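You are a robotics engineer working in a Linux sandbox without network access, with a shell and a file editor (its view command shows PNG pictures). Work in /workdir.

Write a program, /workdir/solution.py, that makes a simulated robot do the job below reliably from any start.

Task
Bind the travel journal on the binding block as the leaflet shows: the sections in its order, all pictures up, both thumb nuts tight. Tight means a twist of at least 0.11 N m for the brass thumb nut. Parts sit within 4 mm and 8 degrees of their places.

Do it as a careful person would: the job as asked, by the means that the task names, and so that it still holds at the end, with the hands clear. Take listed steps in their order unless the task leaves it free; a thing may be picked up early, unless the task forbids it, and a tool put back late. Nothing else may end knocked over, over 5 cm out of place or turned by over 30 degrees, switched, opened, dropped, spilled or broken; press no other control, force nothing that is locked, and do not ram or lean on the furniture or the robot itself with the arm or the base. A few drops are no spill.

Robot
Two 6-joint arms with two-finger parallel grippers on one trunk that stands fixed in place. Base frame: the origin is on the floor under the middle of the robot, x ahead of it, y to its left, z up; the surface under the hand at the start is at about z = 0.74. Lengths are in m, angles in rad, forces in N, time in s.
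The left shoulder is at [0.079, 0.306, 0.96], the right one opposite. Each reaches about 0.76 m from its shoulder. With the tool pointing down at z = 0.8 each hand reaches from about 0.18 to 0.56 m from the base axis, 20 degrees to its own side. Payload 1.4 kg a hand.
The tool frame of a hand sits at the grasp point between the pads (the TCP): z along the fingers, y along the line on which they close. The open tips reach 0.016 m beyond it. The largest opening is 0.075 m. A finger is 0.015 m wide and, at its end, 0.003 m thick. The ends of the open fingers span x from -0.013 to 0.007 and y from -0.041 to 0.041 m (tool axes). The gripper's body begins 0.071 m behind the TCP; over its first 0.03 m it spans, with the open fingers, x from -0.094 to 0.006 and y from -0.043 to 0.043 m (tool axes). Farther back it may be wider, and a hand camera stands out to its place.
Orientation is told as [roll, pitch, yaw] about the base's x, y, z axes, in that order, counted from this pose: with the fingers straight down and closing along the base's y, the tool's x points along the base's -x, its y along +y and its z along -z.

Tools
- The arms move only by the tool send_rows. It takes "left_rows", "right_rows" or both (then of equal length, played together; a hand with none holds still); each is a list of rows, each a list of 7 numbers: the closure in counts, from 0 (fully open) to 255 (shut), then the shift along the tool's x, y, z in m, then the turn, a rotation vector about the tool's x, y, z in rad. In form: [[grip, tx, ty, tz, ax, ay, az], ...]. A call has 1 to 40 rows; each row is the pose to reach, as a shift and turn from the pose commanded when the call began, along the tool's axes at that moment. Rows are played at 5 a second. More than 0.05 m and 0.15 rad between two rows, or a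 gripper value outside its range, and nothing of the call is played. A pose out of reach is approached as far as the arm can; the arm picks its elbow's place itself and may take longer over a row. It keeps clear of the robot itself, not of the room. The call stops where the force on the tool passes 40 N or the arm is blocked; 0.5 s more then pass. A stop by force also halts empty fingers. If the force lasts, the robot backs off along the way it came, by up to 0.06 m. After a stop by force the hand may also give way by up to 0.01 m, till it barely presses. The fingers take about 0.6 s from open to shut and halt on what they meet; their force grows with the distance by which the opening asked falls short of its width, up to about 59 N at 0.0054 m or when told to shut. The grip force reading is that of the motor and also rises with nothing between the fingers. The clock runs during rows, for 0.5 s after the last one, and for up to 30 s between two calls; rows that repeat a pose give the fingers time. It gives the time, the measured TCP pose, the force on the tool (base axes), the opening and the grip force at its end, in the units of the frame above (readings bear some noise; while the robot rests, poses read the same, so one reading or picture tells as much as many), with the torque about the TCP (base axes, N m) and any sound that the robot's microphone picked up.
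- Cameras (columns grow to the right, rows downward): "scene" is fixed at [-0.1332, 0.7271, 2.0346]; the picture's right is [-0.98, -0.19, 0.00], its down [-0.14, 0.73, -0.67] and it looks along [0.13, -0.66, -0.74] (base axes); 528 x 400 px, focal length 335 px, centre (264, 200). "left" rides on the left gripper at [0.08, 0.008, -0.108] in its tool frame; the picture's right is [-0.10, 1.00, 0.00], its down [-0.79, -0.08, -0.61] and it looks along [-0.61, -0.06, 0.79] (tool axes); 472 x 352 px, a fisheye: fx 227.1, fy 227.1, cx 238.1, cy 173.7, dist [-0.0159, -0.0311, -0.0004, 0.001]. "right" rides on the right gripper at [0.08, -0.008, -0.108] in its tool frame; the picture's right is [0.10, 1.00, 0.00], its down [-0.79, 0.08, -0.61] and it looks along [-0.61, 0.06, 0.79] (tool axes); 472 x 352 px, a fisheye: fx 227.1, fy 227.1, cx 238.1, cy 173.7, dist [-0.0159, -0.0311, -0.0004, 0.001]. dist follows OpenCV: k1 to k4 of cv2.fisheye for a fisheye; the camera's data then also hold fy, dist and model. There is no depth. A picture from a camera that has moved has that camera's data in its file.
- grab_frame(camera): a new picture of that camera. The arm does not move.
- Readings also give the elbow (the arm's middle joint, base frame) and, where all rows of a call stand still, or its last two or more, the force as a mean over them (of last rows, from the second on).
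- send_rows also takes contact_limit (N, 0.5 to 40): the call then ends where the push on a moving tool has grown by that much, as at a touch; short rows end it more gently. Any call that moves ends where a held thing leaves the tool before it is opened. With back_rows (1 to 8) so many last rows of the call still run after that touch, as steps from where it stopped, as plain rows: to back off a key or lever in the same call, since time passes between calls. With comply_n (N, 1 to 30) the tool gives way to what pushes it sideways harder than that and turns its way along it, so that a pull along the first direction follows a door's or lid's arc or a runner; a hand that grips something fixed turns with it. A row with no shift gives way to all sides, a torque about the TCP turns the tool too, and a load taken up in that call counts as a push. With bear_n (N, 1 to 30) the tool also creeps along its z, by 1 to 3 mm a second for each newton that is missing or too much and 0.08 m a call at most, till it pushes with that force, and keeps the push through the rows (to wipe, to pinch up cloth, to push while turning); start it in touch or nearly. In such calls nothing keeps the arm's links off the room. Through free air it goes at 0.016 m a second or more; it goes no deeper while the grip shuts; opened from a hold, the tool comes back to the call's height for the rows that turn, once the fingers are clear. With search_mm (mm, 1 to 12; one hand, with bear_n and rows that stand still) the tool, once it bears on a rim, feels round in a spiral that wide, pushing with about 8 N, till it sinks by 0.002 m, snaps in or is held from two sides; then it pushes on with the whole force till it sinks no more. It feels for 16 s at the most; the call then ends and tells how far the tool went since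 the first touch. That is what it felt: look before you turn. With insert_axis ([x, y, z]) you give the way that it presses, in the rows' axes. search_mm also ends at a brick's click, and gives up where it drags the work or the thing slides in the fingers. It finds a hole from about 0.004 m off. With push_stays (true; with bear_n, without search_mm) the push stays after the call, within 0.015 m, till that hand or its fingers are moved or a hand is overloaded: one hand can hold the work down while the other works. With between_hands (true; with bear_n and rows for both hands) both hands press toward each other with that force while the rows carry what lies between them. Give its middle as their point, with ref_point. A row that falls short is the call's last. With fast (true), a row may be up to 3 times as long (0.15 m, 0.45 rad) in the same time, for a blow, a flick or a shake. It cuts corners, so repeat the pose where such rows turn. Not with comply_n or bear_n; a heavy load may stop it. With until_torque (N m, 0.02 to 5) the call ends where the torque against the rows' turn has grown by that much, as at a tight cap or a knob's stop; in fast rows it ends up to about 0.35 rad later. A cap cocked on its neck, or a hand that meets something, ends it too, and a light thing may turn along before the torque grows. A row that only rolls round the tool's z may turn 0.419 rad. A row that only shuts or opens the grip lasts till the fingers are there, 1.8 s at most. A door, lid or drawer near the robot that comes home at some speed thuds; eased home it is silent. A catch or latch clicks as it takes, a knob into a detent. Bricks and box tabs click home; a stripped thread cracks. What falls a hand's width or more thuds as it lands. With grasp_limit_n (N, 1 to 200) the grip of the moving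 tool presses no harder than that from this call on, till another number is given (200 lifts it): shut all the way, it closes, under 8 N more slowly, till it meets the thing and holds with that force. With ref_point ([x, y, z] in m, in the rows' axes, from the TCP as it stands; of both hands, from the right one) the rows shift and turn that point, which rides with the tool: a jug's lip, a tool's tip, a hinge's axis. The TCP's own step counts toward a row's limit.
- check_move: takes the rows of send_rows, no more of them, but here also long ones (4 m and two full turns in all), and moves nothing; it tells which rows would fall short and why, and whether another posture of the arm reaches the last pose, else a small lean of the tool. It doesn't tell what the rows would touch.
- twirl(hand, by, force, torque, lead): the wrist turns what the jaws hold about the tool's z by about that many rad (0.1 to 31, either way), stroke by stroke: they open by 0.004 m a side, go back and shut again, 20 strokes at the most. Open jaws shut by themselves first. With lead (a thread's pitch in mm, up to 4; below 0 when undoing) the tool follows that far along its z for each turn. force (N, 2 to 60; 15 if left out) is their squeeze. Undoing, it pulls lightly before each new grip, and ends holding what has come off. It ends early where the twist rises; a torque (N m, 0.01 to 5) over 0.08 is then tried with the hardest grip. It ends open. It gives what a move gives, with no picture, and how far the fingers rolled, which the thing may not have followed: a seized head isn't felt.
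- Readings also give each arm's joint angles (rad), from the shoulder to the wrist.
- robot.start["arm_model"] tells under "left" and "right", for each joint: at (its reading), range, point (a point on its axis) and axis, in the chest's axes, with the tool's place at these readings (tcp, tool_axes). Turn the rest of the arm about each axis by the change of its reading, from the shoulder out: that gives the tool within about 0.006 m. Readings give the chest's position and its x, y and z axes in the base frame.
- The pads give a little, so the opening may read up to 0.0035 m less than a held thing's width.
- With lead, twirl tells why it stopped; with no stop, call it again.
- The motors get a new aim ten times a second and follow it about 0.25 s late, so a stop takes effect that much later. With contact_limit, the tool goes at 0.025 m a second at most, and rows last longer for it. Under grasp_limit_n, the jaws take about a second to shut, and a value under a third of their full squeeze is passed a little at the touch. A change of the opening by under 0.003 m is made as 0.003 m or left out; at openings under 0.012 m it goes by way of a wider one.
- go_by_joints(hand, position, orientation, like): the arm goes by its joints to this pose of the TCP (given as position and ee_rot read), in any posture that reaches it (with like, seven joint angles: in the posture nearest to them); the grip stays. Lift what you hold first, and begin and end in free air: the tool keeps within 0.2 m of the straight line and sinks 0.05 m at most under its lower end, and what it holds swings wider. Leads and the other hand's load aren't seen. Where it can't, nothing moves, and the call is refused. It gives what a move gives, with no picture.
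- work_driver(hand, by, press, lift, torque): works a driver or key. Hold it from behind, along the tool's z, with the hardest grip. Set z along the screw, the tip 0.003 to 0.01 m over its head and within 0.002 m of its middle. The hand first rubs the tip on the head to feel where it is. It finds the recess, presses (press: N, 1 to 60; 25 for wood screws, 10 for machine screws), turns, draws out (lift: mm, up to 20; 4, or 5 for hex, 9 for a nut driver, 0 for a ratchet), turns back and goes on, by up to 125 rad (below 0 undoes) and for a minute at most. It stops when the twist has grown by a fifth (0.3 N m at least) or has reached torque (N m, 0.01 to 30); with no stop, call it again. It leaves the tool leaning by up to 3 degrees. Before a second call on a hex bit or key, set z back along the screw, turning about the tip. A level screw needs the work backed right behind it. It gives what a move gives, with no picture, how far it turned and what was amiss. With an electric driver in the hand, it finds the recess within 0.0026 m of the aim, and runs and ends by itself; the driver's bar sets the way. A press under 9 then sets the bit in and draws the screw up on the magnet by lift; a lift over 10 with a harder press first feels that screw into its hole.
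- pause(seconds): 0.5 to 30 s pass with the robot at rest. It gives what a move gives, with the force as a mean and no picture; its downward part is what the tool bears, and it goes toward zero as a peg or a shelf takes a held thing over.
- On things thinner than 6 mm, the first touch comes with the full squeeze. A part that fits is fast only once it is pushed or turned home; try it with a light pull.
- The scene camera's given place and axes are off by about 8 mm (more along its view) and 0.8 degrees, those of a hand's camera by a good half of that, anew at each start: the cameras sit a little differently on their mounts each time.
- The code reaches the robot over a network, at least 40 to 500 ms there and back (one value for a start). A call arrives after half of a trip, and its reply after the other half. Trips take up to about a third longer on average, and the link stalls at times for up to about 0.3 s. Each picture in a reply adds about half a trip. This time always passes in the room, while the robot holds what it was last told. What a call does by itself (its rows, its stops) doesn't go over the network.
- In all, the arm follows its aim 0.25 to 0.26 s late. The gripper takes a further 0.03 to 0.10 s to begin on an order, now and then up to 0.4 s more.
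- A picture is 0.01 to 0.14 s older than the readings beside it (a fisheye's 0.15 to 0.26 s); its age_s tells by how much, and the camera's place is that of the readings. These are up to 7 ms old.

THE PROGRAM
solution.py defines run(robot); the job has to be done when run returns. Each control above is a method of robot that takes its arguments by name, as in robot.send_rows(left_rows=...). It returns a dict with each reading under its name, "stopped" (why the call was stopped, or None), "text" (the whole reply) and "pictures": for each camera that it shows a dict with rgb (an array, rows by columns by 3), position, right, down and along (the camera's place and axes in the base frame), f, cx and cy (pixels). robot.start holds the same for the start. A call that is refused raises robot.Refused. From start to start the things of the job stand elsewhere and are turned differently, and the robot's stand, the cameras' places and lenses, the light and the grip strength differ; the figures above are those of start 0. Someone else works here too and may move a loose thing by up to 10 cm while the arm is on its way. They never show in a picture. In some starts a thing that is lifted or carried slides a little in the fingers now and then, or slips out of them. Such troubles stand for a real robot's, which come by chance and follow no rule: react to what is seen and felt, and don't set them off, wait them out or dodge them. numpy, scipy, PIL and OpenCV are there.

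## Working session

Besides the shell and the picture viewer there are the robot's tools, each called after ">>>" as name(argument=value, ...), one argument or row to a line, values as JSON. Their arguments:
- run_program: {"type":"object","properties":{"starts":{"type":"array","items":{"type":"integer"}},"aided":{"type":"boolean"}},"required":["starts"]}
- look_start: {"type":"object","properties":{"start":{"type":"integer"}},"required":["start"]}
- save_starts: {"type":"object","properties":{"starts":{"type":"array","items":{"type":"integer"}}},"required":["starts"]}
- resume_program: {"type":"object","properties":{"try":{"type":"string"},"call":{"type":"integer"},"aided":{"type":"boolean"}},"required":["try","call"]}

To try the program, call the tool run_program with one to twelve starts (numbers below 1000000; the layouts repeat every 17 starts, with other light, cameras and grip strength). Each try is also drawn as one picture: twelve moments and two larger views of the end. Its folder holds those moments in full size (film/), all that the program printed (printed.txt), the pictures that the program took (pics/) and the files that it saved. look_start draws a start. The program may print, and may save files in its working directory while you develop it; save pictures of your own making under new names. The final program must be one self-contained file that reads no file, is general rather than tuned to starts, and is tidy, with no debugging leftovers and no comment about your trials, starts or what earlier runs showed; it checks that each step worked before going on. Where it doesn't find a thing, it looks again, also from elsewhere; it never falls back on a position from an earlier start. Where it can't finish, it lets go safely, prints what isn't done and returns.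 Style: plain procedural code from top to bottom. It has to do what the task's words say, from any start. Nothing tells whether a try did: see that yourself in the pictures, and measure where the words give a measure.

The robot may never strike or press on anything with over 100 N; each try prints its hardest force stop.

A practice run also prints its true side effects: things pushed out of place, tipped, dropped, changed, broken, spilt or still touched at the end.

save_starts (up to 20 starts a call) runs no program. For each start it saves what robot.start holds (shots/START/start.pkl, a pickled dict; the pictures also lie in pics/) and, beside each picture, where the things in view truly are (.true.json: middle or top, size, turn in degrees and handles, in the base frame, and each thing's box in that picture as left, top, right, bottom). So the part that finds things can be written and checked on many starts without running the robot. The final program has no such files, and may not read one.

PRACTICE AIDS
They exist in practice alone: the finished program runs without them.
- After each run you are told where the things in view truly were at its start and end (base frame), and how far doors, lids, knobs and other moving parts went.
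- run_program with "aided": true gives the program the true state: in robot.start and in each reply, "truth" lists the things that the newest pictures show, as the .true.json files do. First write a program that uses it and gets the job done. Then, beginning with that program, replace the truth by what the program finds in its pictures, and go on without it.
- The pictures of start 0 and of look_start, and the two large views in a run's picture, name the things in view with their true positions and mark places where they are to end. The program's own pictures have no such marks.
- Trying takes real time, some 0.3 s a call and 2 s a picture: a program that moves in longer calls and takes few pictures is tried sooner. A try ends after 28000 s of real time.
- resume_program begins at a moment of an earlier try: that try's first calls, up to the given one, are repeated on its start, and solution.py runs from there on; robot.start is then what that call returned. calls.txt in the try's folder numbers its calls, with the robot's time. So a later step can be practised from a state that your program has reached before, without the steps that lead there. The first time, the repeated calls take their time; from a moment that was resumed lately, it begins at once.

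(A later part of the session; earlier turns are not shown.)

```bash
cd /workdir && cat src/70_steps.py
```

```text
# ---------------------------------------------------------------- the bar, the plates and the rings

# Where to try next after a miss: along the line of sight and across it.
RETRIES = 1e-3 * np.array([(0, 0), (0, 0), (2, 0), (-2, 0), (0, 1.5), (0, -1.5), (4, 0), (-4, 0), (1, 0), (-1, 0)])
# The same for the bar: along its length, and turned.
BAR_RETRIES = 1e-3 * np.array([(0, 0), (1.4, 0), (-1.4, 0), (0, 25), (0, -25), (2.7, 0), (-2.7, 0), (0, 0)])
# Where to urge the bar on the pocket's rim, across its base and along it; friction takes most of the way.
RUBS = 1e-3 * np.array([(0, 0), (7, 0), (-7, 0), (7, 4), (-7, 4), (7, -4), (-7, -4)])
# Once it has sunk it is urged both ways along its length, as one end may still lie on the rim.
SETTLING_RUBS = 1e-3 * np.array([(0, 5), (0, -5), (0, 1)])
POSTS_SPREAD = np.array([0.001, 0.001, 0.0003, 0.005, 0.005, 0.02])


def retry_offset(view, point, retry):
    toward = unit((view.T[:3, 3] - point) * (1, 1, 0))
    return retry[0] * toward + retry[1] * np.cross(UP, toward)


def too_high(arm, T, point):
    """How far a point of the held thing is above where it would be with the thing at T."""
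    return apply(tool_of(arm) @ arm.held.T, point)[2] - apply(T, point)[2]


def feel_height(job, arm, T, doubt):
    """Stands the held part at T for a moment, to learn how low it sits in the fingers; by up to doubt the touch may be off."""
    travel(job, arm, within_reach(arm, hold_at(arm, shifted(T, UP * 0.012))), rest=0)
    move(job, arm, within_reach(arm, hold_at(arm, shifted(T, UP * -0.0055))), speed=0.02)
    view, lower = look(job, arm), too_high(arm, T, (0, 0, 0))
    part = tool_of(arm) @ arm.held.T
    arm.held.T = inverse(tool_of(arm)) @ slid_to(view, part, part[2, 3] - lower + np.clip(lower / 2, -doubt, doubt))
    see_held(job, view)


def enter(job, arm, T, point, depth):
    """Lowers the held thing through the pose where a point of it should enter, and on by depth.

    The shoulder alone brings it there, so that no other joint's friction can spoil the aim.
    """
    at, height = apply(arm.held.T, point), apply(T, point)[2]
    q = arm.q + arm.play
    inside = sunk(arm, q, at, height - 0.0015)
    path = [q + share * (inside - q) for share in eased(abs(inside - q)[1], 0.005)]
    path += straight_path(arm, tool_at(arm, inside), shifted(tool_at(arm, inside), UP * (0.0015 - depth)), 0.02)
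    follow(job, arm, path)


def line_up(job, arm, T, point, within):
    """Holds the held thing a little above a pose, so that a point of it is on target when the shoulder sinks."""
    goal, at = hold_at(arm, T), apply(arm.held.T, point)
    above = tool_at(arm, sunk(arm, joints_at(arm, goal), at, apply(T, point)[2] + 0.0045))
    move(job, arm, shifted(above, UP * 0.003), above, speed=0.05)
    settle(job, arm, goal, at, within, tries=6, ahead=True)


def block_in(job, view):
    """The block's pose as the carrying hand sees it, or None; once the posts stand on it, they show it too."""
    seen = see_block(job, view)
    B = job.things["block"].T if seen is None else seen
    if view.arm.held.name != "bar":
        lowest, tips = stack_height(job) + 0.007, (0, 0, POST_TOP)
        fit = fit_outline(past_load(view), B @ POCKET, lambda eye: post_edges(eye, lowest), POSTS_SPREAD, (3, 2, 2))
        if fit.support > 0.5:
            return between(shifted(B, apply(fit.T, tips) - apply(B @ POCKET, tips)), job.things["block"].T, 0.35)
    return seen


def look_at_block(job, arm):
    """A picture by the carrying hand, and the block's pose in it; if it is hidden, the hand steps aside for a look."""
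    start, view = tool_of(arm), look(job, arm)
    see_held(job, view)
    B, ahead = block_in(job, view), unit(start[:3, 0] * (1, 1, 0))
    for way in (ahead, np.cross(UP, ahead), np.cross(ahead, UP)):
        aside = within_reach(arm, shifted(start, 0.05 * way + 0.01 * UP))
        if B is None and room_at(arm, aside[None])[1][0] > -0.03:
            travel(job, arm, aside)
            B = block_in(job, look(job, arm))
            travel(job, arm, start)
    if B is None:
        job.things["block"].sure = False
        raise RuntimeError("the block is not where it was")
    return view, B


def checking_views(job, arm, point, away):
    """Pictures of what a hand has just let go, as many as are asked for: first from where it is, then from two sides."""
    yield look(job, arm)
    for swing in (0.75, -0.75):
        yield look_at(job, point, away, swing)


def bar_is_seated(job, arm):
    """Whether two views show the bar's base in the pocket and its posts upright."""
    verdicts = []
    for view in checking_views(job, arm, apply(job.things["block"].T @ POCKET, (0, 0, 0.03)), 0.07):
        B = see(job, past_things(job, view, ["bar"]), "block", seen=0.2)
        seat = (job.things["block"].T if B is None else B) @ POCKET
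        fit = fit_small(placed(view), seat, "bar", (0.002, 0.002, 0.001, 0.05, 0.05, 0.04))
        if B is not None and fit.support > 0.6:
            foot, top = apply(fit.T, np.outer((0.004, 0.05), UP)) - apply(seat, np.outer((0.004, 0.05), UP))
            ray = unit(seat[:3, 3] - view.T[:3, 3])
            verdicts.append(np.linalg.norm(np.cross(foot, ray)) < 0.0018 and abs(top @ unit(np.cross(ray, UP))) < 0.0025)
        if len(verdicts) == 2:
            break
    return bool(verdicts) and all(verdicts)


def stand_bar_on_block(job, goals):
    """Stands the bar on the block beside its pocket, where it rights itself and can be taken anew at a known height."""
    B, along = job.things["block"].T, np.array([-0.025, 0, 0.025, 0.05])
    spots = places_at("bar", job.things["bar"].T, apply(B, np.outer(along, (1, 0, 0))), 3 * np.abs(along))
    plan = fetch(job, "bar", stops_for(job, "bar", spots, goals, 0.03), 0.03)
    travel(job, plan.arm, within_reach(plan.arm, hold_at(plan.arm, shifted(plan.goal.T, UP * 0.015))))
    plan.goal.T = look_at_block(job, plan.arm)[1] @ inverse(B) @ plan.goal.T
    put_down(job, plan.arm, plan.goal)


def rub_in(job, arm, T):
    """Sets the held bar down at T, on the pocket's rim, and slides it about by the wrist. Returns whether it sank."""
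    at, start = arm.held.T[:3, 3], arm.q + arm.play
    pressed = sunk(arm, start, at, T[2, 3] - 0.0065)
    _, axes, points = chain(arm.hand, pressed)
    levers = np.cross(axes, T[:3, 3] - points)[:, :2].T * (0, 0, 0, 1, 1, 0)

    def rub_along(start, rubs):
        path = []
        for end in pressed + rubs @ (np.linalg.pinv(levers) @ T[:2, :2]).T:
            path += [start + share * (end - start) for share in eased(np.abs(end - start).max(), 0.006)]
            start = end
        follow(job, arm, path)
        return start

    for rub in RUBS:
        start = rub_along(start, rub[None])
        if too_high(arm, T, (0, 0, 0)) < -0.0025:
            rub_along(start, SETTLING_RUBS)
            return True
    return False


def set_bar(job):
    seats = [POCKET, POCKET @ flat_pose(0, 0, 0, np.pi)]
    for _ in range(5):
        find(job, "bar")
        goals = [goal_at(job.things["block"].T @ seat, slant_cost=4) for seat in seats]
        if abs(job.things["bar"].T[2, 3] - BLOCK_Z) < 0.002 and lean_of(job.things["bar"].T) < 0.1:
            break
        stand_bar_on_block(job, goals)
    plan = fetch(job, "bar", goals, 0.03)
    arm, rim = plan.arm, seats[plan.goal is goals[1]] @ pose(-POCKET[2, 3] * UP)
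    feel_height(job, arm, job.things["block"].T @ pose((0.022, 0, 0)) @ rim, 0)
    for along, twist in BAR_RETRIES:
        travel(job, arm, hold_at(arm, shifted(job.things["block"].T @ rim, UP * 0.014)))
        view, B = look_at_block(job, arm)
        T = slid_to(view, B @ rim, BLOCK_Z) @ flat_pose(0, along, 0, twist)
        line_up(job, arm, T, (0, 0, 0), (0.0007, 0.001, 0.035, 0.008))
        if rub_in(job, arm, T):
            break
    else:
        raise RuntimeError("the bar does not go into its pocket")
    let_go(job, arm)
    if not bar_is_seated(job, arm):
        raise RuntimeError("the bar is not in its pocket")
    note_on_block(job, "bar", POCKET)


def beside(arm, T, B):
    """The tool pose moved off the block's side, toward the robot, so that the camera sees past the load."""
    across = B[:3, 1] * -np.sign(B[:3, 1] @ turn((0, 0, bearing(arm, T[:3, 3])[0]))[:, 0])
    options = np.array([shifted(T, way * across) for way in (0.09, 0.075, 0.06, -0.075)])
    return within_reach(arm, options[np.minimum(room_at(arm, options)[1], 0).argmax()])


def plate_is_down(job, arm, name, seat):
    T = job.things["block"].T @ seat
    for view in checking_views(job, arm, T[:3, 3], 0.06):
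        fit = fit_outline(view, T, outline_of(name), (0.003, 0.003, 0.002, 0.02, 0.02, 0.05), (8, 5, 3, 2, 2))
        if fit.support > 0.45 and np.abs(apply(fit.T, HOLES) - apply(T, HOLES)).max() < 0.0065 and lean_of(fit.T) < 0.1:
            return True
    return False


def lay_plate(job, name):
    seat = pose((0, 0, stack_height(job) + thickness(name)))
    entry = POCKET[2, 3] + POST_TOP + thickness(name)
    plan = fetch(job, name, [goal_at(shifted(job.things["block"].T @ seat, UP * 0.013), slant_cost=1)], entry - seat[2, 3] - 0.008)
    arm, holes = plan.arm, HOLES.mean(0)
    for retry in RETRIES:
        B = job.things["block"].T
        travel(job, arm, beside(arm, hold_at(arm, B @ pose((0, 0, entry + 0.008))), B))
        view, B = look_at_block(job, arm)
        B = shifted(B, retry_offset(view, apply(B, holes), retry))
        travel(job, arm, within_reach(arm, hold_at(arm, B @ pose((0, 0, entry + 0.011)))), rest=0)
        for _ in range(3):
            line_up(job, arm, B @ pose((0, 0, entry)), holes, (0.0007, 0.001, 0.035, 0.015))
            if see_held(job, look(job, arm)) < 0.0012:
                break
        tips = apply(hold_at(arm, np.eye(4)), hand_points(arm.opening))[:, 2].min()
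        release = seat[2, 3] - thickness(name) - min(tips, -thickness(name) - 0.003) + 0.0015
        depth = np.clip(entry - release, 0.007, 0.01)
        enter(job, arm, B @ pose((0, 0, entry)), holes, depth)
        see_held(job, look(job, arm))
        if too_high(arm, B @ pose((0, 0, entry)), holes) < -0.55 * depth:
            break
        lift(job, arm, 0.01)
    else:
        raise RuntimeError("the %s does not go over the posts" % name)
    if release < entry - 0.012:
        move(job, arm, hold_at(arm, B @ pose((0, 0, release))), speed=0.04)
        if too_high(arm, B @ pose((0, 0, release)), holes) > 0.007:
            raise RuntimeError("the %s sticks on the posts" % name)
    let_go(job, arm)
    if not plate_is_down(job, arm, name, seat):
        raise RuntimeError("the %s does not lie on the stack" % name)
    note_on_block(job, name, seat)


def feel_nut(job, arm, R):
    """Feels how low the held nut sits in the fingers, on a free spot of the front cover."""
    boxes, height = obstacles(job), stack_height(job) + NUT_HEIGHT / 2
    spots = [pose(apply(job.things["block"].T, (u, 0, height)), R) for u in np.arange(-0.045, 0.03, 0.015)]
    T = min(spots, key=lambda T: 9 * (not hand_fits(boxes, hold_at(arm, T), arm.opening + 0.004))
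            + min(strain(arm, hold_at(arm, T)[None], 0.01)[0], 5))
    feel_height(job, arm, T, 0.001)


def thread_ring(job, name, hole, half, lowest):
    """Puts a washer or a nut over a post and lets it go there; half is half its height, and lowest where it comes to rest."""
    tip = hole + (0, 0, POCKET[2, 3] + POST_TOP)
    spot = apply(job.things["block"].T, tip)
    plan = fetch(job, name, [goal_at(flat_pose(*spot, yaw), slant_cost=9) for yaw in np.arange(24) * np.pi / 12], half + 0.016)
    arm, R = plan.arm, plan.goal.T[:3, :3]
    if name in NUTS:
        feel_nut(job, arm, R)
    away = unit((spot - (hold_at(arm, plan.goal.T) @ arm.mount)[:3, 3]) * (1, 1, 0))
    for misses, retry in enumerate(RETRIES):
        travel(job, arm, within_reach(arm, hold_at(arm, pose(spot + 0.008 * away + UP * (half + 0.02), R))))
        view, B = look_at_block(job, arm)
        if name in WASHERS and misses and not arm.held.seen:
            raise RuntimeError("the %s has tipped in the fingers" % name)
        spot = apply(B, tip) + retry_offset(view, apply(B, tip), retry)
        entry, enough = pose(spot + UP * half, R), 0.006 if name in WASHERS else 0.003
        line_up(job, arm, entry, (0, 0, 0), (0.0005, 0.001, 0.05, 0.1))
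        enter(job, arm, entry, (0, 0, 0), 0.007)
        if 0.002 < -too_high(arm, entry, (0, 0, 0)) < enough:
            move(job, arm, shifted(tool_of(arm), UP * -enough), speed=0.02)
        if -too_high(arm, entry, (0, 0, 0)) > enough:
            break
    else:
        raise RuntimeError("the %s does not go over its post" % name)
    let_go(job, arm, 0.015)
    seat = pose(hole + (0, 0, lowest))
    T = shifted(job.things["block"].T @ seat, (spot - apply(job.things["block"].T, tip)) * (0.5, 0.5, 0))
    merits = []
    for view in checking_views(job, arm, T[:3, 3], 0.04):
        fit = fit_small(view, T, kind_of(name))
        merits.append(fit.merit * (np.linalg.norm(fit.T[:3, 3] - T[:3, 3]) < 0.0045))
        if np.mean(merits) > 0.48:
            return note_on_block(job, name, seat)
    raise RuntimeError("the %s is not on its post" % name)


def put_washer(job, name, hole):
    thread_ring(job, name, hole, WASHER_HEIGHT / 2, stack_height(job) + WASHER_HEIGHT / 2)


def put_nut(job, name, hole):
    thread_ring(job, name, hole, NUT_HEIGHT / 2, POCKET[2, 3] + POST_TOP)


def square_stack(job):
    """Evens up the stack's sides between the fingers.

    They go down near the posts, where the plates cannot fan out and get under them, and then along the stack.
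    """
    find_block(job)
    B, width = job.things["block"].T, 2 * PLATE_HALF[1]
    grasps = [grasp((-0.035, 0, 0.012), yaw, tilt, roll, width, abs(tilt) + 20 * abs(roll), -0.001, spare=0.019)
              for yaw in (0, np.pi) for tilt in np.radians((-24, -12, 0, 12, 24, 33)) for roll in (0, -0.03, 0.03)]
    goals = [goal_at(B @ pose((way, 0, 0)), 12 * (0.09 - way)) for way in np.arange(0, 0.091, 0.015)]
    plan = plan_move(job, "front", B, grasps, goals, 0.045)
    if plan is None:
        return
    arm = plan.arm
    arm.gap = FULL_OPENING
    travel(job, arm, within_reach(arm, shifted(B @ plan.grasp.T, UP * 0.046)))
    seen = see_block(job, look(job, arm))
    first, last = ((B if seen is None else seen) @ inverse(B) @ T @ plan.grasp.T for T in (B, plan.goal.T))
    settle(job, arm, shifted(first, UP * 0.046), within=(0.0015, 0.003, 0.03, 0.03), tries=2)
    move(job, arm, first, speed=0.03)
    move(job, arm, last, speed=0.04)
    if settle(job, arm, last, within=(0.0007, 0.002, 0.015, 0.015), tries=3) < 5:
        set_grip(job, arm, 0, 10, 8)
        set_grip(job, arm, FULL_OPENING, rows=4)
    lift(job, arm, 0.048)
```

```bash
cd /workdir && cat src/52_finding.py
```

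```text
# ---------------------------------------------------------------- looking again

def fits_well(fit, seen=0.4):
    return fit.support > 0.6 and fit.seen > seen


def has_moved(before, now, leeway=1.0):
    return distance(before, now) > 0.004 * leeway or abs(wrap(yaw_of(before) - yaw_of(now))) > 0.02 * leeway


def lean_of(T):
    return np.arccos(np.clip(T[2, 2], -1, 1))


def hole_contrast(view, T):
    """How much a plate's holes stand out from it, or None if they are out of sight."""
    contrasts = []
    for hole in HOLES:
        inner, outer = (colour_at(view, apply(T, hole + ring(radius, 0))) for radius in (0.0015, 0.006))
        if inner is not None and outer is not None:
            contrasts.append(np.linalg.norm(inner - outer) / (np.linalg.norm(outer) + 20))
    return np.mean(contrasts) if contrasts else None


def holes_first(view, T):
    """The pose of a plain plate, turned round if its holes show at the other end."""
    turned = T @ flat_pose(0, 0, 0, np.pi)
    here, there = hole_contrast(view, T), hole_contrast(view, turned)
    return turned if here is not None and there is not None and there > 2 * here + 0.08 else T


def see(job, view, name, outline=None, seen=0.4):
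    """A thing's pose as this view has it, if it is about where it was last; the arms learn from the sighting."""
    thing, outline = job.things[name], outline or outline_of(name)
    if name not in FLAT_THINGS:
        turned = 0.15 if is_lying(thing.T) else 1  # one view tells little of how a lying part is turned
        fit = fit_small(view, thing.T, kind_of(name), STANDING * (0.5, 0.5, 0.5, 1, 1, turned))
        if fit.merit < 0.4 and (fit.support < 0.7 or fit.seen < 0.8):
            return None
        return slid_to(view, fit.T, thing.T[2, 3]) if thing.level else fit.T
    fit = fit_flat(view, thing.T, outline, LEVEL if thing.level else 2 * CLOSE)
    if not thing.level:
        return fit.T if fits_well(fit, seen) else None
    moved = has_moved(thing.T, fit.T)
    if moved and (fit.support < 0.8 or fit.seen < 0.45):
        fit, moved = fit_outline(view, thing.T, outline, LEVEL, (5, 3, 2, 2)), False
    if not fits_well(fit, seen) or (not moved and has_moved(thing.T, fit.T, 1.6)):
        return None
    free = fit_outline(view, fit.T, outline, 3 * CLOSE, (3, 2))
    if moved:
        thing = job.things[name] = thing_at(levelled(fit.T, thing.T[2, 3]), level=True)
    note_sighting(job, view, free, thing)
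    calibrate(job, 1)
    T = inverse(view.T) @ fit.T
    fit = fit_outline(placed(view), levelled(view.T @ T, (view.T @ T)[2, 3]), outline, LEVEL, (3, 2))
    return levelled(fit.T, fit.T[2, 3])


def over_block(job, T):
    return (np.abs(apply(inverse(job.things["block"].T), T[:3, 3])[:2]) < BLOCK_HALF).all()


def spot_on_block(job, view, kind):
    """The small parts that lie on top of the block or of its stack."""
    rise = UP * (BLOCK_Z + stack_height(job) - (PEG_Z if kind == "washer" else TABLE_Z))
    fits = spot_small(Record(**{**vars(view), "T": shifted(view.T, -rise)}), kind)
    for fit in fits:
        fit.T = shifted(fit.T, rise)
    return [fit for fit in fits if over_block(job, fit.T)]


def resting(job, T, name):
    """A small part's pose, moved to the nearest height at which such a part rests there, unless it leans on something."""
    if 0.25 < abs(T[2, 2]) < 0.99:
        return T
    floors, reach = (TABLE_Z, BOARD_Z), 0.0045
    if name in WASHERS and not is_lying(T):
        floors, reach = ((TABLE_Z, BOARD_Z, PEG_Z), reach) if name in job.handled else ((TABLE_Z, PEG_Z), 0.008)
    if any((np.abs(apply(inverse(rest), T[:3, 3])[:2]) < rest_boxes(plate)[0][1][:2]).all() for plate, rest in job.rests.items()):
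        floors = (TRAY_Z, REST_Z)
    if over_block(job, T):
        floors = (BLOCK_Z + BLOCK_BASE, BLOCK_Z + stack_height(job))
    steps = np.array(floors) - TABLE_Z + table_height(T, kind_of(name)) - T[2, 3]
    step = steps[np.abs(steps).argmin()]
    return shifted(T, UP * step) if abs(step) < reach else T


def has_room(job, T, name):
    """Whether a small part could be there: within reach, not in the air and not inside another thing."""
    middle = apply(T, corners_of(name).mean(0, keepdims=True))
    boxes = obstacles(job, [name], rests=False)
    under = np.r_[middle[0, :2], apply(T, corners_of(name))[:, 2].min() - 0.025]
    borne_up = under[2] < TABLE_Z or clearance(boxes, under[None])[0] < 0.02
    return middle[0, 0] < 0.77 and abs(middle[0, 1]) < 0.62 and borne_up and clearance(boxes, middle)[0] > 0


def sized_bar(job, sightings, T):
    """The bar's pose at T, or at another height if its size in the views suits that better."""
    guesses = [T] + [slid_to(view, fit.T, resting(job, fit.T, "bar")[2, 3]) for view, fit in sightings]
    options = [[fit_small(view, T, "bar", (0.001, 0.001, 0.0005, 0.01, 0.01, 0.03)) for view, _ in sightings] for T in guesses]
    first, second = max(options, key=lambda fits: sum(fit.merit for fit in fits))
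    return between(first.T, second.T, 0.5)


def ring_stance(views, T, kind):
    """The stance, upright or on its side and turned whichever way, in which a nut or washer at T suits the views best."""
    guesses = [pose(T[:3, 3])] + [flat_pose(*T[:3, 3], yaw) @ LYING_RING for yaw in np.arange(8) * np.pi / 8]
    return max((fit_in_views(views, guess, kind) for guess in guesses), key=lambda fit: fit.merit).T


def inspect_small(job, name):
    """Looks at a small part from two sides; False if it is not to be seen near its last place."""
    kind, thing, sightings = kind_of(name), job.things[name], []
    others = [other for other in job.things if other != name and other not in FLAT_THINGS]
    for swing in (-0.75, 0.75, 0):
        middle = apply(thing.T, corners_of(name).mean(0))
        view = past_things(job, look_at(job, middle, 0.07 if kind == "bar" else 0.05, swing), others)
        fits = [fit_small(view, thing.T, kind)] + spot_small(past_things(job, view, FLAT_THINGS), kind)
        fits += spot_on_block(job, view, kind) if over_block(job, thing.T) else []
        fit = max(fits, key=lambda fit: fit.merit - 2 * distance(fit.T, thing.T))
        if fit.merit > 0.5 and distance(fit.T, thing.T) < 0.16:
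            sightings.append((view, fit))
            place = agreed_places(sightings, kind)[0]
            agreed = (place.misses < 0.0065).sum() > 1
            thing.T = resting(job, place.T if agreed else fit.T, name)
            if agreed and has_room(job, thing.T, name):
                if kind == "bar":
                    thing.T = resting(job, sized_bar(job, sightings[-2:], thing.T), name)
                elif any(is_lying(fit.T) for _, fit in sightings):
                    thing.T = resting(job, ring_stance([view for view, _ in sightings], thing.T, kind), name)
                return True
        elif not sightings and swing > 0:
            break
    return False


def plate_places(view, name, heights):
    """The poses at which a picture shows this plate."""
    fits = [spot_flat(view, name, z, 2 * ROUGH) for z in heights]
    return sorted([fit for fit in fits if fit], key=lambda fit: -fit.count)


def inspect_plate(job, name):
    """Looks at a plate from above; False if it is not to be seen near its last place."""
    for swing in (0, 0.75):
        last = job.things[name].T
        view = look_at(job, last[:3, 3], 0.09, swing)
        fits = [fit_outline(view, last, outline_of(name), ROUGH, (10, 7, 5, 3, 2, 2))]
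        if fits[0].support < 0.9 or fits[0].seen < 0.55:
            fits += plate_places(view, name, (last[2, 3], REST_Z + thickness(name)))
            fits += [fit_flat(view, levelled(fit.T, last[2, 3]), outline_of(name), 1.5 * CLOSE) for fit in fits if fit.support > 0.4]
        fit = max(fits, key=worth)
        if fit.support > 0.65 and fit.seen > 0.55:
            T = holes_first(view, fit.T) if name == "back" else fit.T
            tops = [floor + thickness(name) for floor in (REST_Z, TABLE_Z) if abs(floor + thickness(name) - T[2, 3]) < 0.0045]
            level = bool(tops) and lean_of(T) < 0.03
            job.things[name] = thing_at(levelled(T, tops[0]) if level else T, level)
            if distance(T, last) < 0.05:
                return True
    return False


def views_round(job, point):
    return [look_at(job, point + offset, 0.12, swing) for offset, swing in (
        ((0, 0, 0), 0), ((-0.03, 0.06, 0), 1.1), ((-0.03, -0.06, 0), -1.1), ((-0.1, 0, 0), 0))]


def likely_places(job, views, name):
    if name in PAINTS:
        fits = [fit for view in views for fit in plate_places(view, name, (TABLE_Z + 0.01, BLOCK_Z + 0.015))]
        return [fit.T for fit in sorted(fits, key=lambda fit: -fit.count)[:2]]
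    kind, parts = kind_of(name), [other for other in job.things if other not in FLAT_THINGS]
    places = small_places(job, views, kind, list(job.things))[:2] + small_places(job, views, kind, parts)[:2]
    places += agreed_places([(view, fit) for view in views for fit in spot_on_block(job, past_things(job, view, parts), kind)], kind)[:1]
    if kind == "bar":
        tumbled = [tumbled_bar(views, middle) for middle in brass_crossings(views)[:8]]
        places += [Record(T=bar.T, weight=3 * bar.merit ** 3) for bar in tumbled]
    likely = []
    for place in sorted(places, key=lambda place: -place.weight):
        if place.weight > 0.4 and has_room(job, place.T, name) and all(distance(place.T, T) > 0.01 for T in likely):
            likely.append(place.T)
    return likely


def find(job, name):
    """Makes sure where a thing is: it looks where the thing was, then round that place, then everywhere."""
    inspect = inspect_plate if name in PAINTS else inspect_small
    if name in job.things and (job.things[name].sure or inspect(job, name)):
        job.things[name].sure = True
        return
    last = job.things.pop(name, None)
    for search in range(0 if last else 1, 3):
        views = survey_views(job, (0.05 * (search - 1), 0, 0)) if search else views_round(job, np.r_[last.T[:2, 3], REST_Z])
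        for T in likely_places(job, views, name):
            job.things[name] = thing_at(T, sure=False)
            if inspect(job, name):
                job.things[name].sure = True
                return
            del job.things[name]
    raise RuntimeError("the %s is not to be found" % name)


def stack_height(job):
    return sum(thickness(name) for name, thing in job.things.items() if name in PAINTS and thing.on_block is not None)


def note_on_block(job, name, T):
    """Notes that a part has its place, given in the block's frame."""
    job.things[name] = thing_at(job.things["block"].T @ T)
    job.things[name].on_block = T


def see_block(job, view):
    """The block's pose as this view has it; what lies on the block goes with it."""
    loaded = "bar" in job.things and job.things["bar"].on_block is not None
    clear = past_load(view)
    if loaded:
        clear = without(clear, apply(job.things["block"].T, box_corners((-0.087, -0.031, 0), (0.087, 0.031, stack_height(job)))))
    B = see(job, clear, "block", block_outline(not loaded), 0.12)
    placed(view)
    for thing in job.things.values():
        if thing.on_block is not None:
            thing.T = job.things["block"].T @ thing.on_block
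    return B


def find_block(job):
    """Finds the block again, by the top plate once it bears one."""
    stack = [name for name, thing in job.things.items() if name in PAINTS and thing.on_block is not None]
    top = max(stack, key=lambda name: job.things[name].on_block[2, 3]) if stack else "block"
    for swing, away in ((0, 0.1), (0.75, 0.14), (-0.75, 0.14)):
        view = look_at(job, job.things[top].T[:3, 3], away, swing)
        if see_block(job, view) is not None:
            job.things["block"].sure = True
            return
        fit = spot_flat(view, top, job.things[top].T[2, 3], CLOSE)
        if fit:
            turned = abs(wrap(yaw_of(fit.T) - yaw_of(job.things["block"].T))) > np.pi / 2
            job.things["block"] = thing_at(levelled(fit.T @ flat_pose(0, 0, 0, np.pi * turned), BLOCK_Z), level=True)
    raise RuntimeError("the block is not to be found")
```

```bash
cd /workdir && cat sv.py tt.py t32.py | head -90; grep -v "fit_outline\|swing" runs/039_start100/trace.txt | sed -n '/checkpoint 0/,$p' | head -110 | cut -c1-150
```

```text
# sv.py RUN n1 n2 ... [c=cols] [s=scale]: show views by call number
from dv import *
job,V,log=loadviews(sys.argv[1],False); a=sys.argv[2:]
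o={x.split('=')[0]:float(x.split('=')[1]) for x in a if '=' in x}; ns=[int(x) for x in a if '=' not in x]
show([min(V,key=lambda v:abs(v.n-n)) for n in ns],cols=int(o.get('c',3)),sc=o.get('s',1.0))
# tt.py RUN a b name.. : truth of things per view between calls
import pickle,sys,numpy as np
sys.path.insert(0,'/workdir'); from dv import *
D=pickle.load(open(f'/workdir/runs/{sys.argv[1]}/dev.pkl','rb')); a,b=map(int,sys.argv[2:4]); last=None
for v in D['views']:
    if a<=v['n']<=b:
        s=' | '.join(f"{t['name'].split()[-1][:4]} {np.round(np.array(t['centre'])*1e3,1).tolist()} {t.get('yaw',0):.0f}" for t in v['truth'] or [] if any(k in t['name'] for k in sys.argv[4:]))
        if s!=last: print(v['n'],v['tag'][:22],s)
        last=s
from dv import *
job,V,log=loadviews(sys.argv[1],False); a,b=map(int,sys.argv[2:4])
ck=pickle.load(open(f'runs/{sys.argv[1]}/ck_1.pkl','rb'))[1]
for n,name,k,r in log:
    if a<=n<=b and name=='send_rows':
        v=[v for v in V if v.n<=n and v.held][-1]; hand=v.hand; arm=ck.arms[hand]
        if hand+'_rows' not in k: continue
        q=read_joints(r,hand); T=v.T@inverse(v.mount)@inverse(tool_at(arm,v.q))@tool_at(arm,q)@v.held[1]
        P=v.things['block']@POCKET; L=inverse(P)@T
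        print(n,len(k[hand+'_rows']),'base',np.round(L[:3,3]*1e3,1),'yaw %.1f'%np.degrees(wrap(2*yaw_of(L))/2),'lean',np.degrees(L[:2,2]).round(1),'F',r[hand+'_contact_force'])
  38    112 ## checkpoint 0
  38    112 set_bar 
  38    112  inspect_small bar
  41    123   fit_small  -> fit s0.96 v1.00 m0.96 <593.4 -405.4 738.2 y112.1 l0.4>
  43    130   fit_small  -> fit s0.80 v1.00 m0.80 <591.9 -405.6 738.5 y110.8 l0.2>
  43    130   inspect_small -> True
  43    130  stand_bar_on_block (,)
  43    130   plan_move  -> R c2.8 p[ 0.  0. 40.] t32 r0 y180 via<517.0 44.0 775.0 y180.0 l0.0>
  43    130   plan_move  -> R c5.0 p[ 0.  0. 40.] t24 r0 y180 via<348.0 -420.0 745.0 y-135.0 l0.0>
  43    130   pick bar R c2.8 p[ 0.  0. 40.] t32 r0 y180 via<517.0 44.0 775.0 y180.0 l0.0>
  45    138    fit_small  -> fit s0.89 v1.00 m0.89 <592.6 -404.3 737.7 y111.6 l0.6>
  45    138    see bar -> <592.6 -404.3 737.7 y111.6 l0.6>
  46    143    settle  -> 0.4648
  47    145    shut -> 40.8
  49    147    see_held  -> 0.001966
  49    147    pick -> True
  51    156   see_held  -> 0.0004103
  51    156   see block 0.12 -> <517.0 43.7 770.7 y-98.7 l0.0>
  51    156   look_at_block  -> (,<517.0 43.7 770.7 y-98.7 l0.0>)
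  51    156   put_down 
  53    162    see_held  -> 0.0006262
  56    170  plan_move  -> L c0.6 p[ 0.  0. 40.] t16 r0 y180
  56    170  pick bar L c0.6 p[ 0.  0. 40.] t16 r0 y180
  60    182   fit_small  -> fit s0.86 v1.00 m0.86 <516.7 43.8 770.3 y-177.9 l0.5>
  60    182   see bar -> <516.9 43.8 770.0 y-177.9 l0.5>
  62    189   settle  -> 0.7041
  63    191   shut -> 40.5
  65    193   see_held  -> 0.0006614
  65    193   pick -> True
  68    206  too_high  -> -0.0001995
  68    206  see_held  -> 0.0008009
  70    212  see_held  -> 0.0003727
  70    212  see block 0.12 -> <517.8 42.9 769.9 y-98.9 l0.0>
  70    212  look_at_block  -> (,<517.8 42.9 769.9 y-98.9 l0.0>)
  73    218  settle  -> 0.7647
  74    221  too_high  -> -0.001982
  75    224  too_high  -> -0.002413
  76    228  too_high  -> -0.002354
  77    232  too_high  -> -0.002234
  78    236  too_high  -> -0.002174
  79    240  too_high  -> -0.00269
  80    246  rub_in  -> True
  82    251  bar_is_seated L
  83    251   see block -> <518.8 42.9 770.9 y-98.9 l0.0>
  83    251   fit_small  -> fit s0.50 v1.00 m0.01 <530.6 116.0 769.1 y-98.6 l1.3>
  86    260   see block -> <518.2 42.4 771.1 y-98.8 l0.0>
  86    260   fit_small  -> fit s0.43 v1.00 m0.11 <530.5 115.3 767.3 y-98.4 l1.6>
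  88    265   see block -> <517.8 43.0 770.1 y-98.9 l0.0>
  88    265   fit_small  -> fit s0.41 v1.00 m0.00 <529.3 115.1 766.6 y-97.7 l5.7>
  88    265   bar_is_seated -> False
  88    265  !! set_bar: the bar is not in its pocket
  88    265 free_hands 
  90    270 set_bar 
  90    270  inspect_small bar
  92    272   fit_small  -> fit s0.38 v1.00 m0.00 <528.9 116.7 768.5 y79.3 l0.4>
  94    279   fit_small  -> fit s0.41 v1.00 m0.13 <528.5 116.3 767.4 y81.0 l0.3>
  96    285   fit_small  -> fit s0.61 v1.00 m0.42 <524.4 109.2 776.7 y84.1 l83.0>
  96    285   inspect_small -> False
 104    304  likely_places (,,,) bar -> () (7s cpu)
 134    373  likely_places . bar -> (<526.1 108.2 782.0 y80.4 l83.2>) (12s cpu)
 134    373  inspect_small bar
 137    397   fit_small  -> fit s0.69 v1.00 m0.33 <524.7 112.9 781.0 y82.2 l83.1>
 139    403   fit_small  -> fit s0.67 v1.00 m0.67 <527.1 109.7 779.9 y82.8 l83.3>
 141    409   fit_small  -> fit s0.67 v1.00 m0.36 <524.6 108.7 776.2 y82.3 l83.2>
 141    409   inspect_small -> False
 171    473  likely_places . bar -> (<526.4 112.6 778.0 y81.5 l83.2>) (10s cpu)
 171    473  inspect_small bar
 175    495   fit_small  -> fit s0.52 v1.00 m0.10 <525.2 111.0 778.8 y82.0 l83.2>
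 177    502   fit_small  -> fit s0.63 v1.00 m0.63 <528.0 110.2 777.2 y81.3 l83.2>
 179    508   fit_small  -> fit s0.62 v1.00 m0.39 <524.8 107.7 777.0 y82.6 l83.2>
 179    508   inspect_small -> False
 179    508  !! set_bar: the bar is not to be found
 179    508 free_hands 
 181    512 set_bar 
 210    573  likely_places . bar -> (<526.8 109.7 779.0 y80.0 l83.2>) (10s cpu)
 210    573  inspect_small bar
 213    594   fit_small  -> fit s0.51 v1.00 m0.14 <524.6 110.3 777.6 y80.2 l83.2>
 215    601   fit_small  -> fit s0.67 v1.00 m0.67 <527.1 110.4 777.8 y81.2 l83.3>
 218    608   fit_small  -> fit s0.60 v1.00 m0.39 <524.7 110.4 775.8 y83.4 l83.2>
 218    608   inspect_small -> False
 248    672  likely_places . bar -> (<527.7 110.8 778.0 y81.7 l83.1>) (12s cpu)
 248    672  inspect_small bar
 251    695   fit_small  -> fit s0.58 v1.00 m0.12 <525.0 111.9 778.3 y82.4 l83.1>
 253    702   fit_small  -> fit s0.67 v1.00 m0.67 <528.5 110.1 777.2 y80.9 l83.2>
 255    708   fit_small  -> fit s0.63 v1.00 m0.39 <525.2 109.9 776.2 y83.0 l83.1>
 255    708   inspect_small -> False
 255    708  !! set_bar: the bar is not to be found
 255    708 free_hands 
 257    712 set_bar 
 287    774  likely_places . bar -> (<526.7 111.3 778.0 y80.2 l83.3>) (12s cpu)
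 287    774  inspect_small bar
 291    799   fit_small  -> fit s0.62 v1.00 m0.17 <525.4 110.9 777.2 y80.1 l83.3>
 293    806   fit_small  -> fit s0.64 v1.00 m0.64 <526.9 110.5 778.1 y82.1 l83.3>
 295    811   fit_small  -> fit s0.54 v1.00 m0.38 <523.4 108.7 775.3 y86.9 l83.3>
 295    811   inspect_small -> False
 325    875  likely_places . bar -> (<528.5 114.5 776.0 y82.3 l83.1>) (11s cpu)
 325    875  inspect_small bar
 328    898   fit_small  -> fit s0.56 v1.00 m0.12 <524.6 111.9 777.7 y82.7 l83.2>
 330    905   fit_small  -> fit s0.67 v1.00 m0.65 <529.7 111.2 774.6 y82.2 l83.0>
 332    911   fit_small  -> fit s0.59 v1.00 m0.25 <525.1 111.0 777.0 y84.8 l83.0>
 332    911   inspect_small -> False
 332    911  !! set_bar: the bar is not to be found
 332    911 free_hands 
 334    915 set_bar 
 365    979  likely_places . bar -> (<527.5 110.5 778.0 y79.5 l83.1>) (12s cpu)
 365    979  inspect_small bar
 368   1002   fit_small  -> fit s0.58 v1.00 m0.15 <525.2 111.5 777.7 y81.4 l83.0>
 370   1009   fit_small  -> fit s0.69 v1.00 m0.69 <528.5 110.6 777.4 y82.0 l83.2>
 372   1015   fit_small  -> fit s0.60 v1.00 m0.38 <525.1 111.2 776.3 y82.8 l83.2>
 372   1015   inspect_small -> False
```

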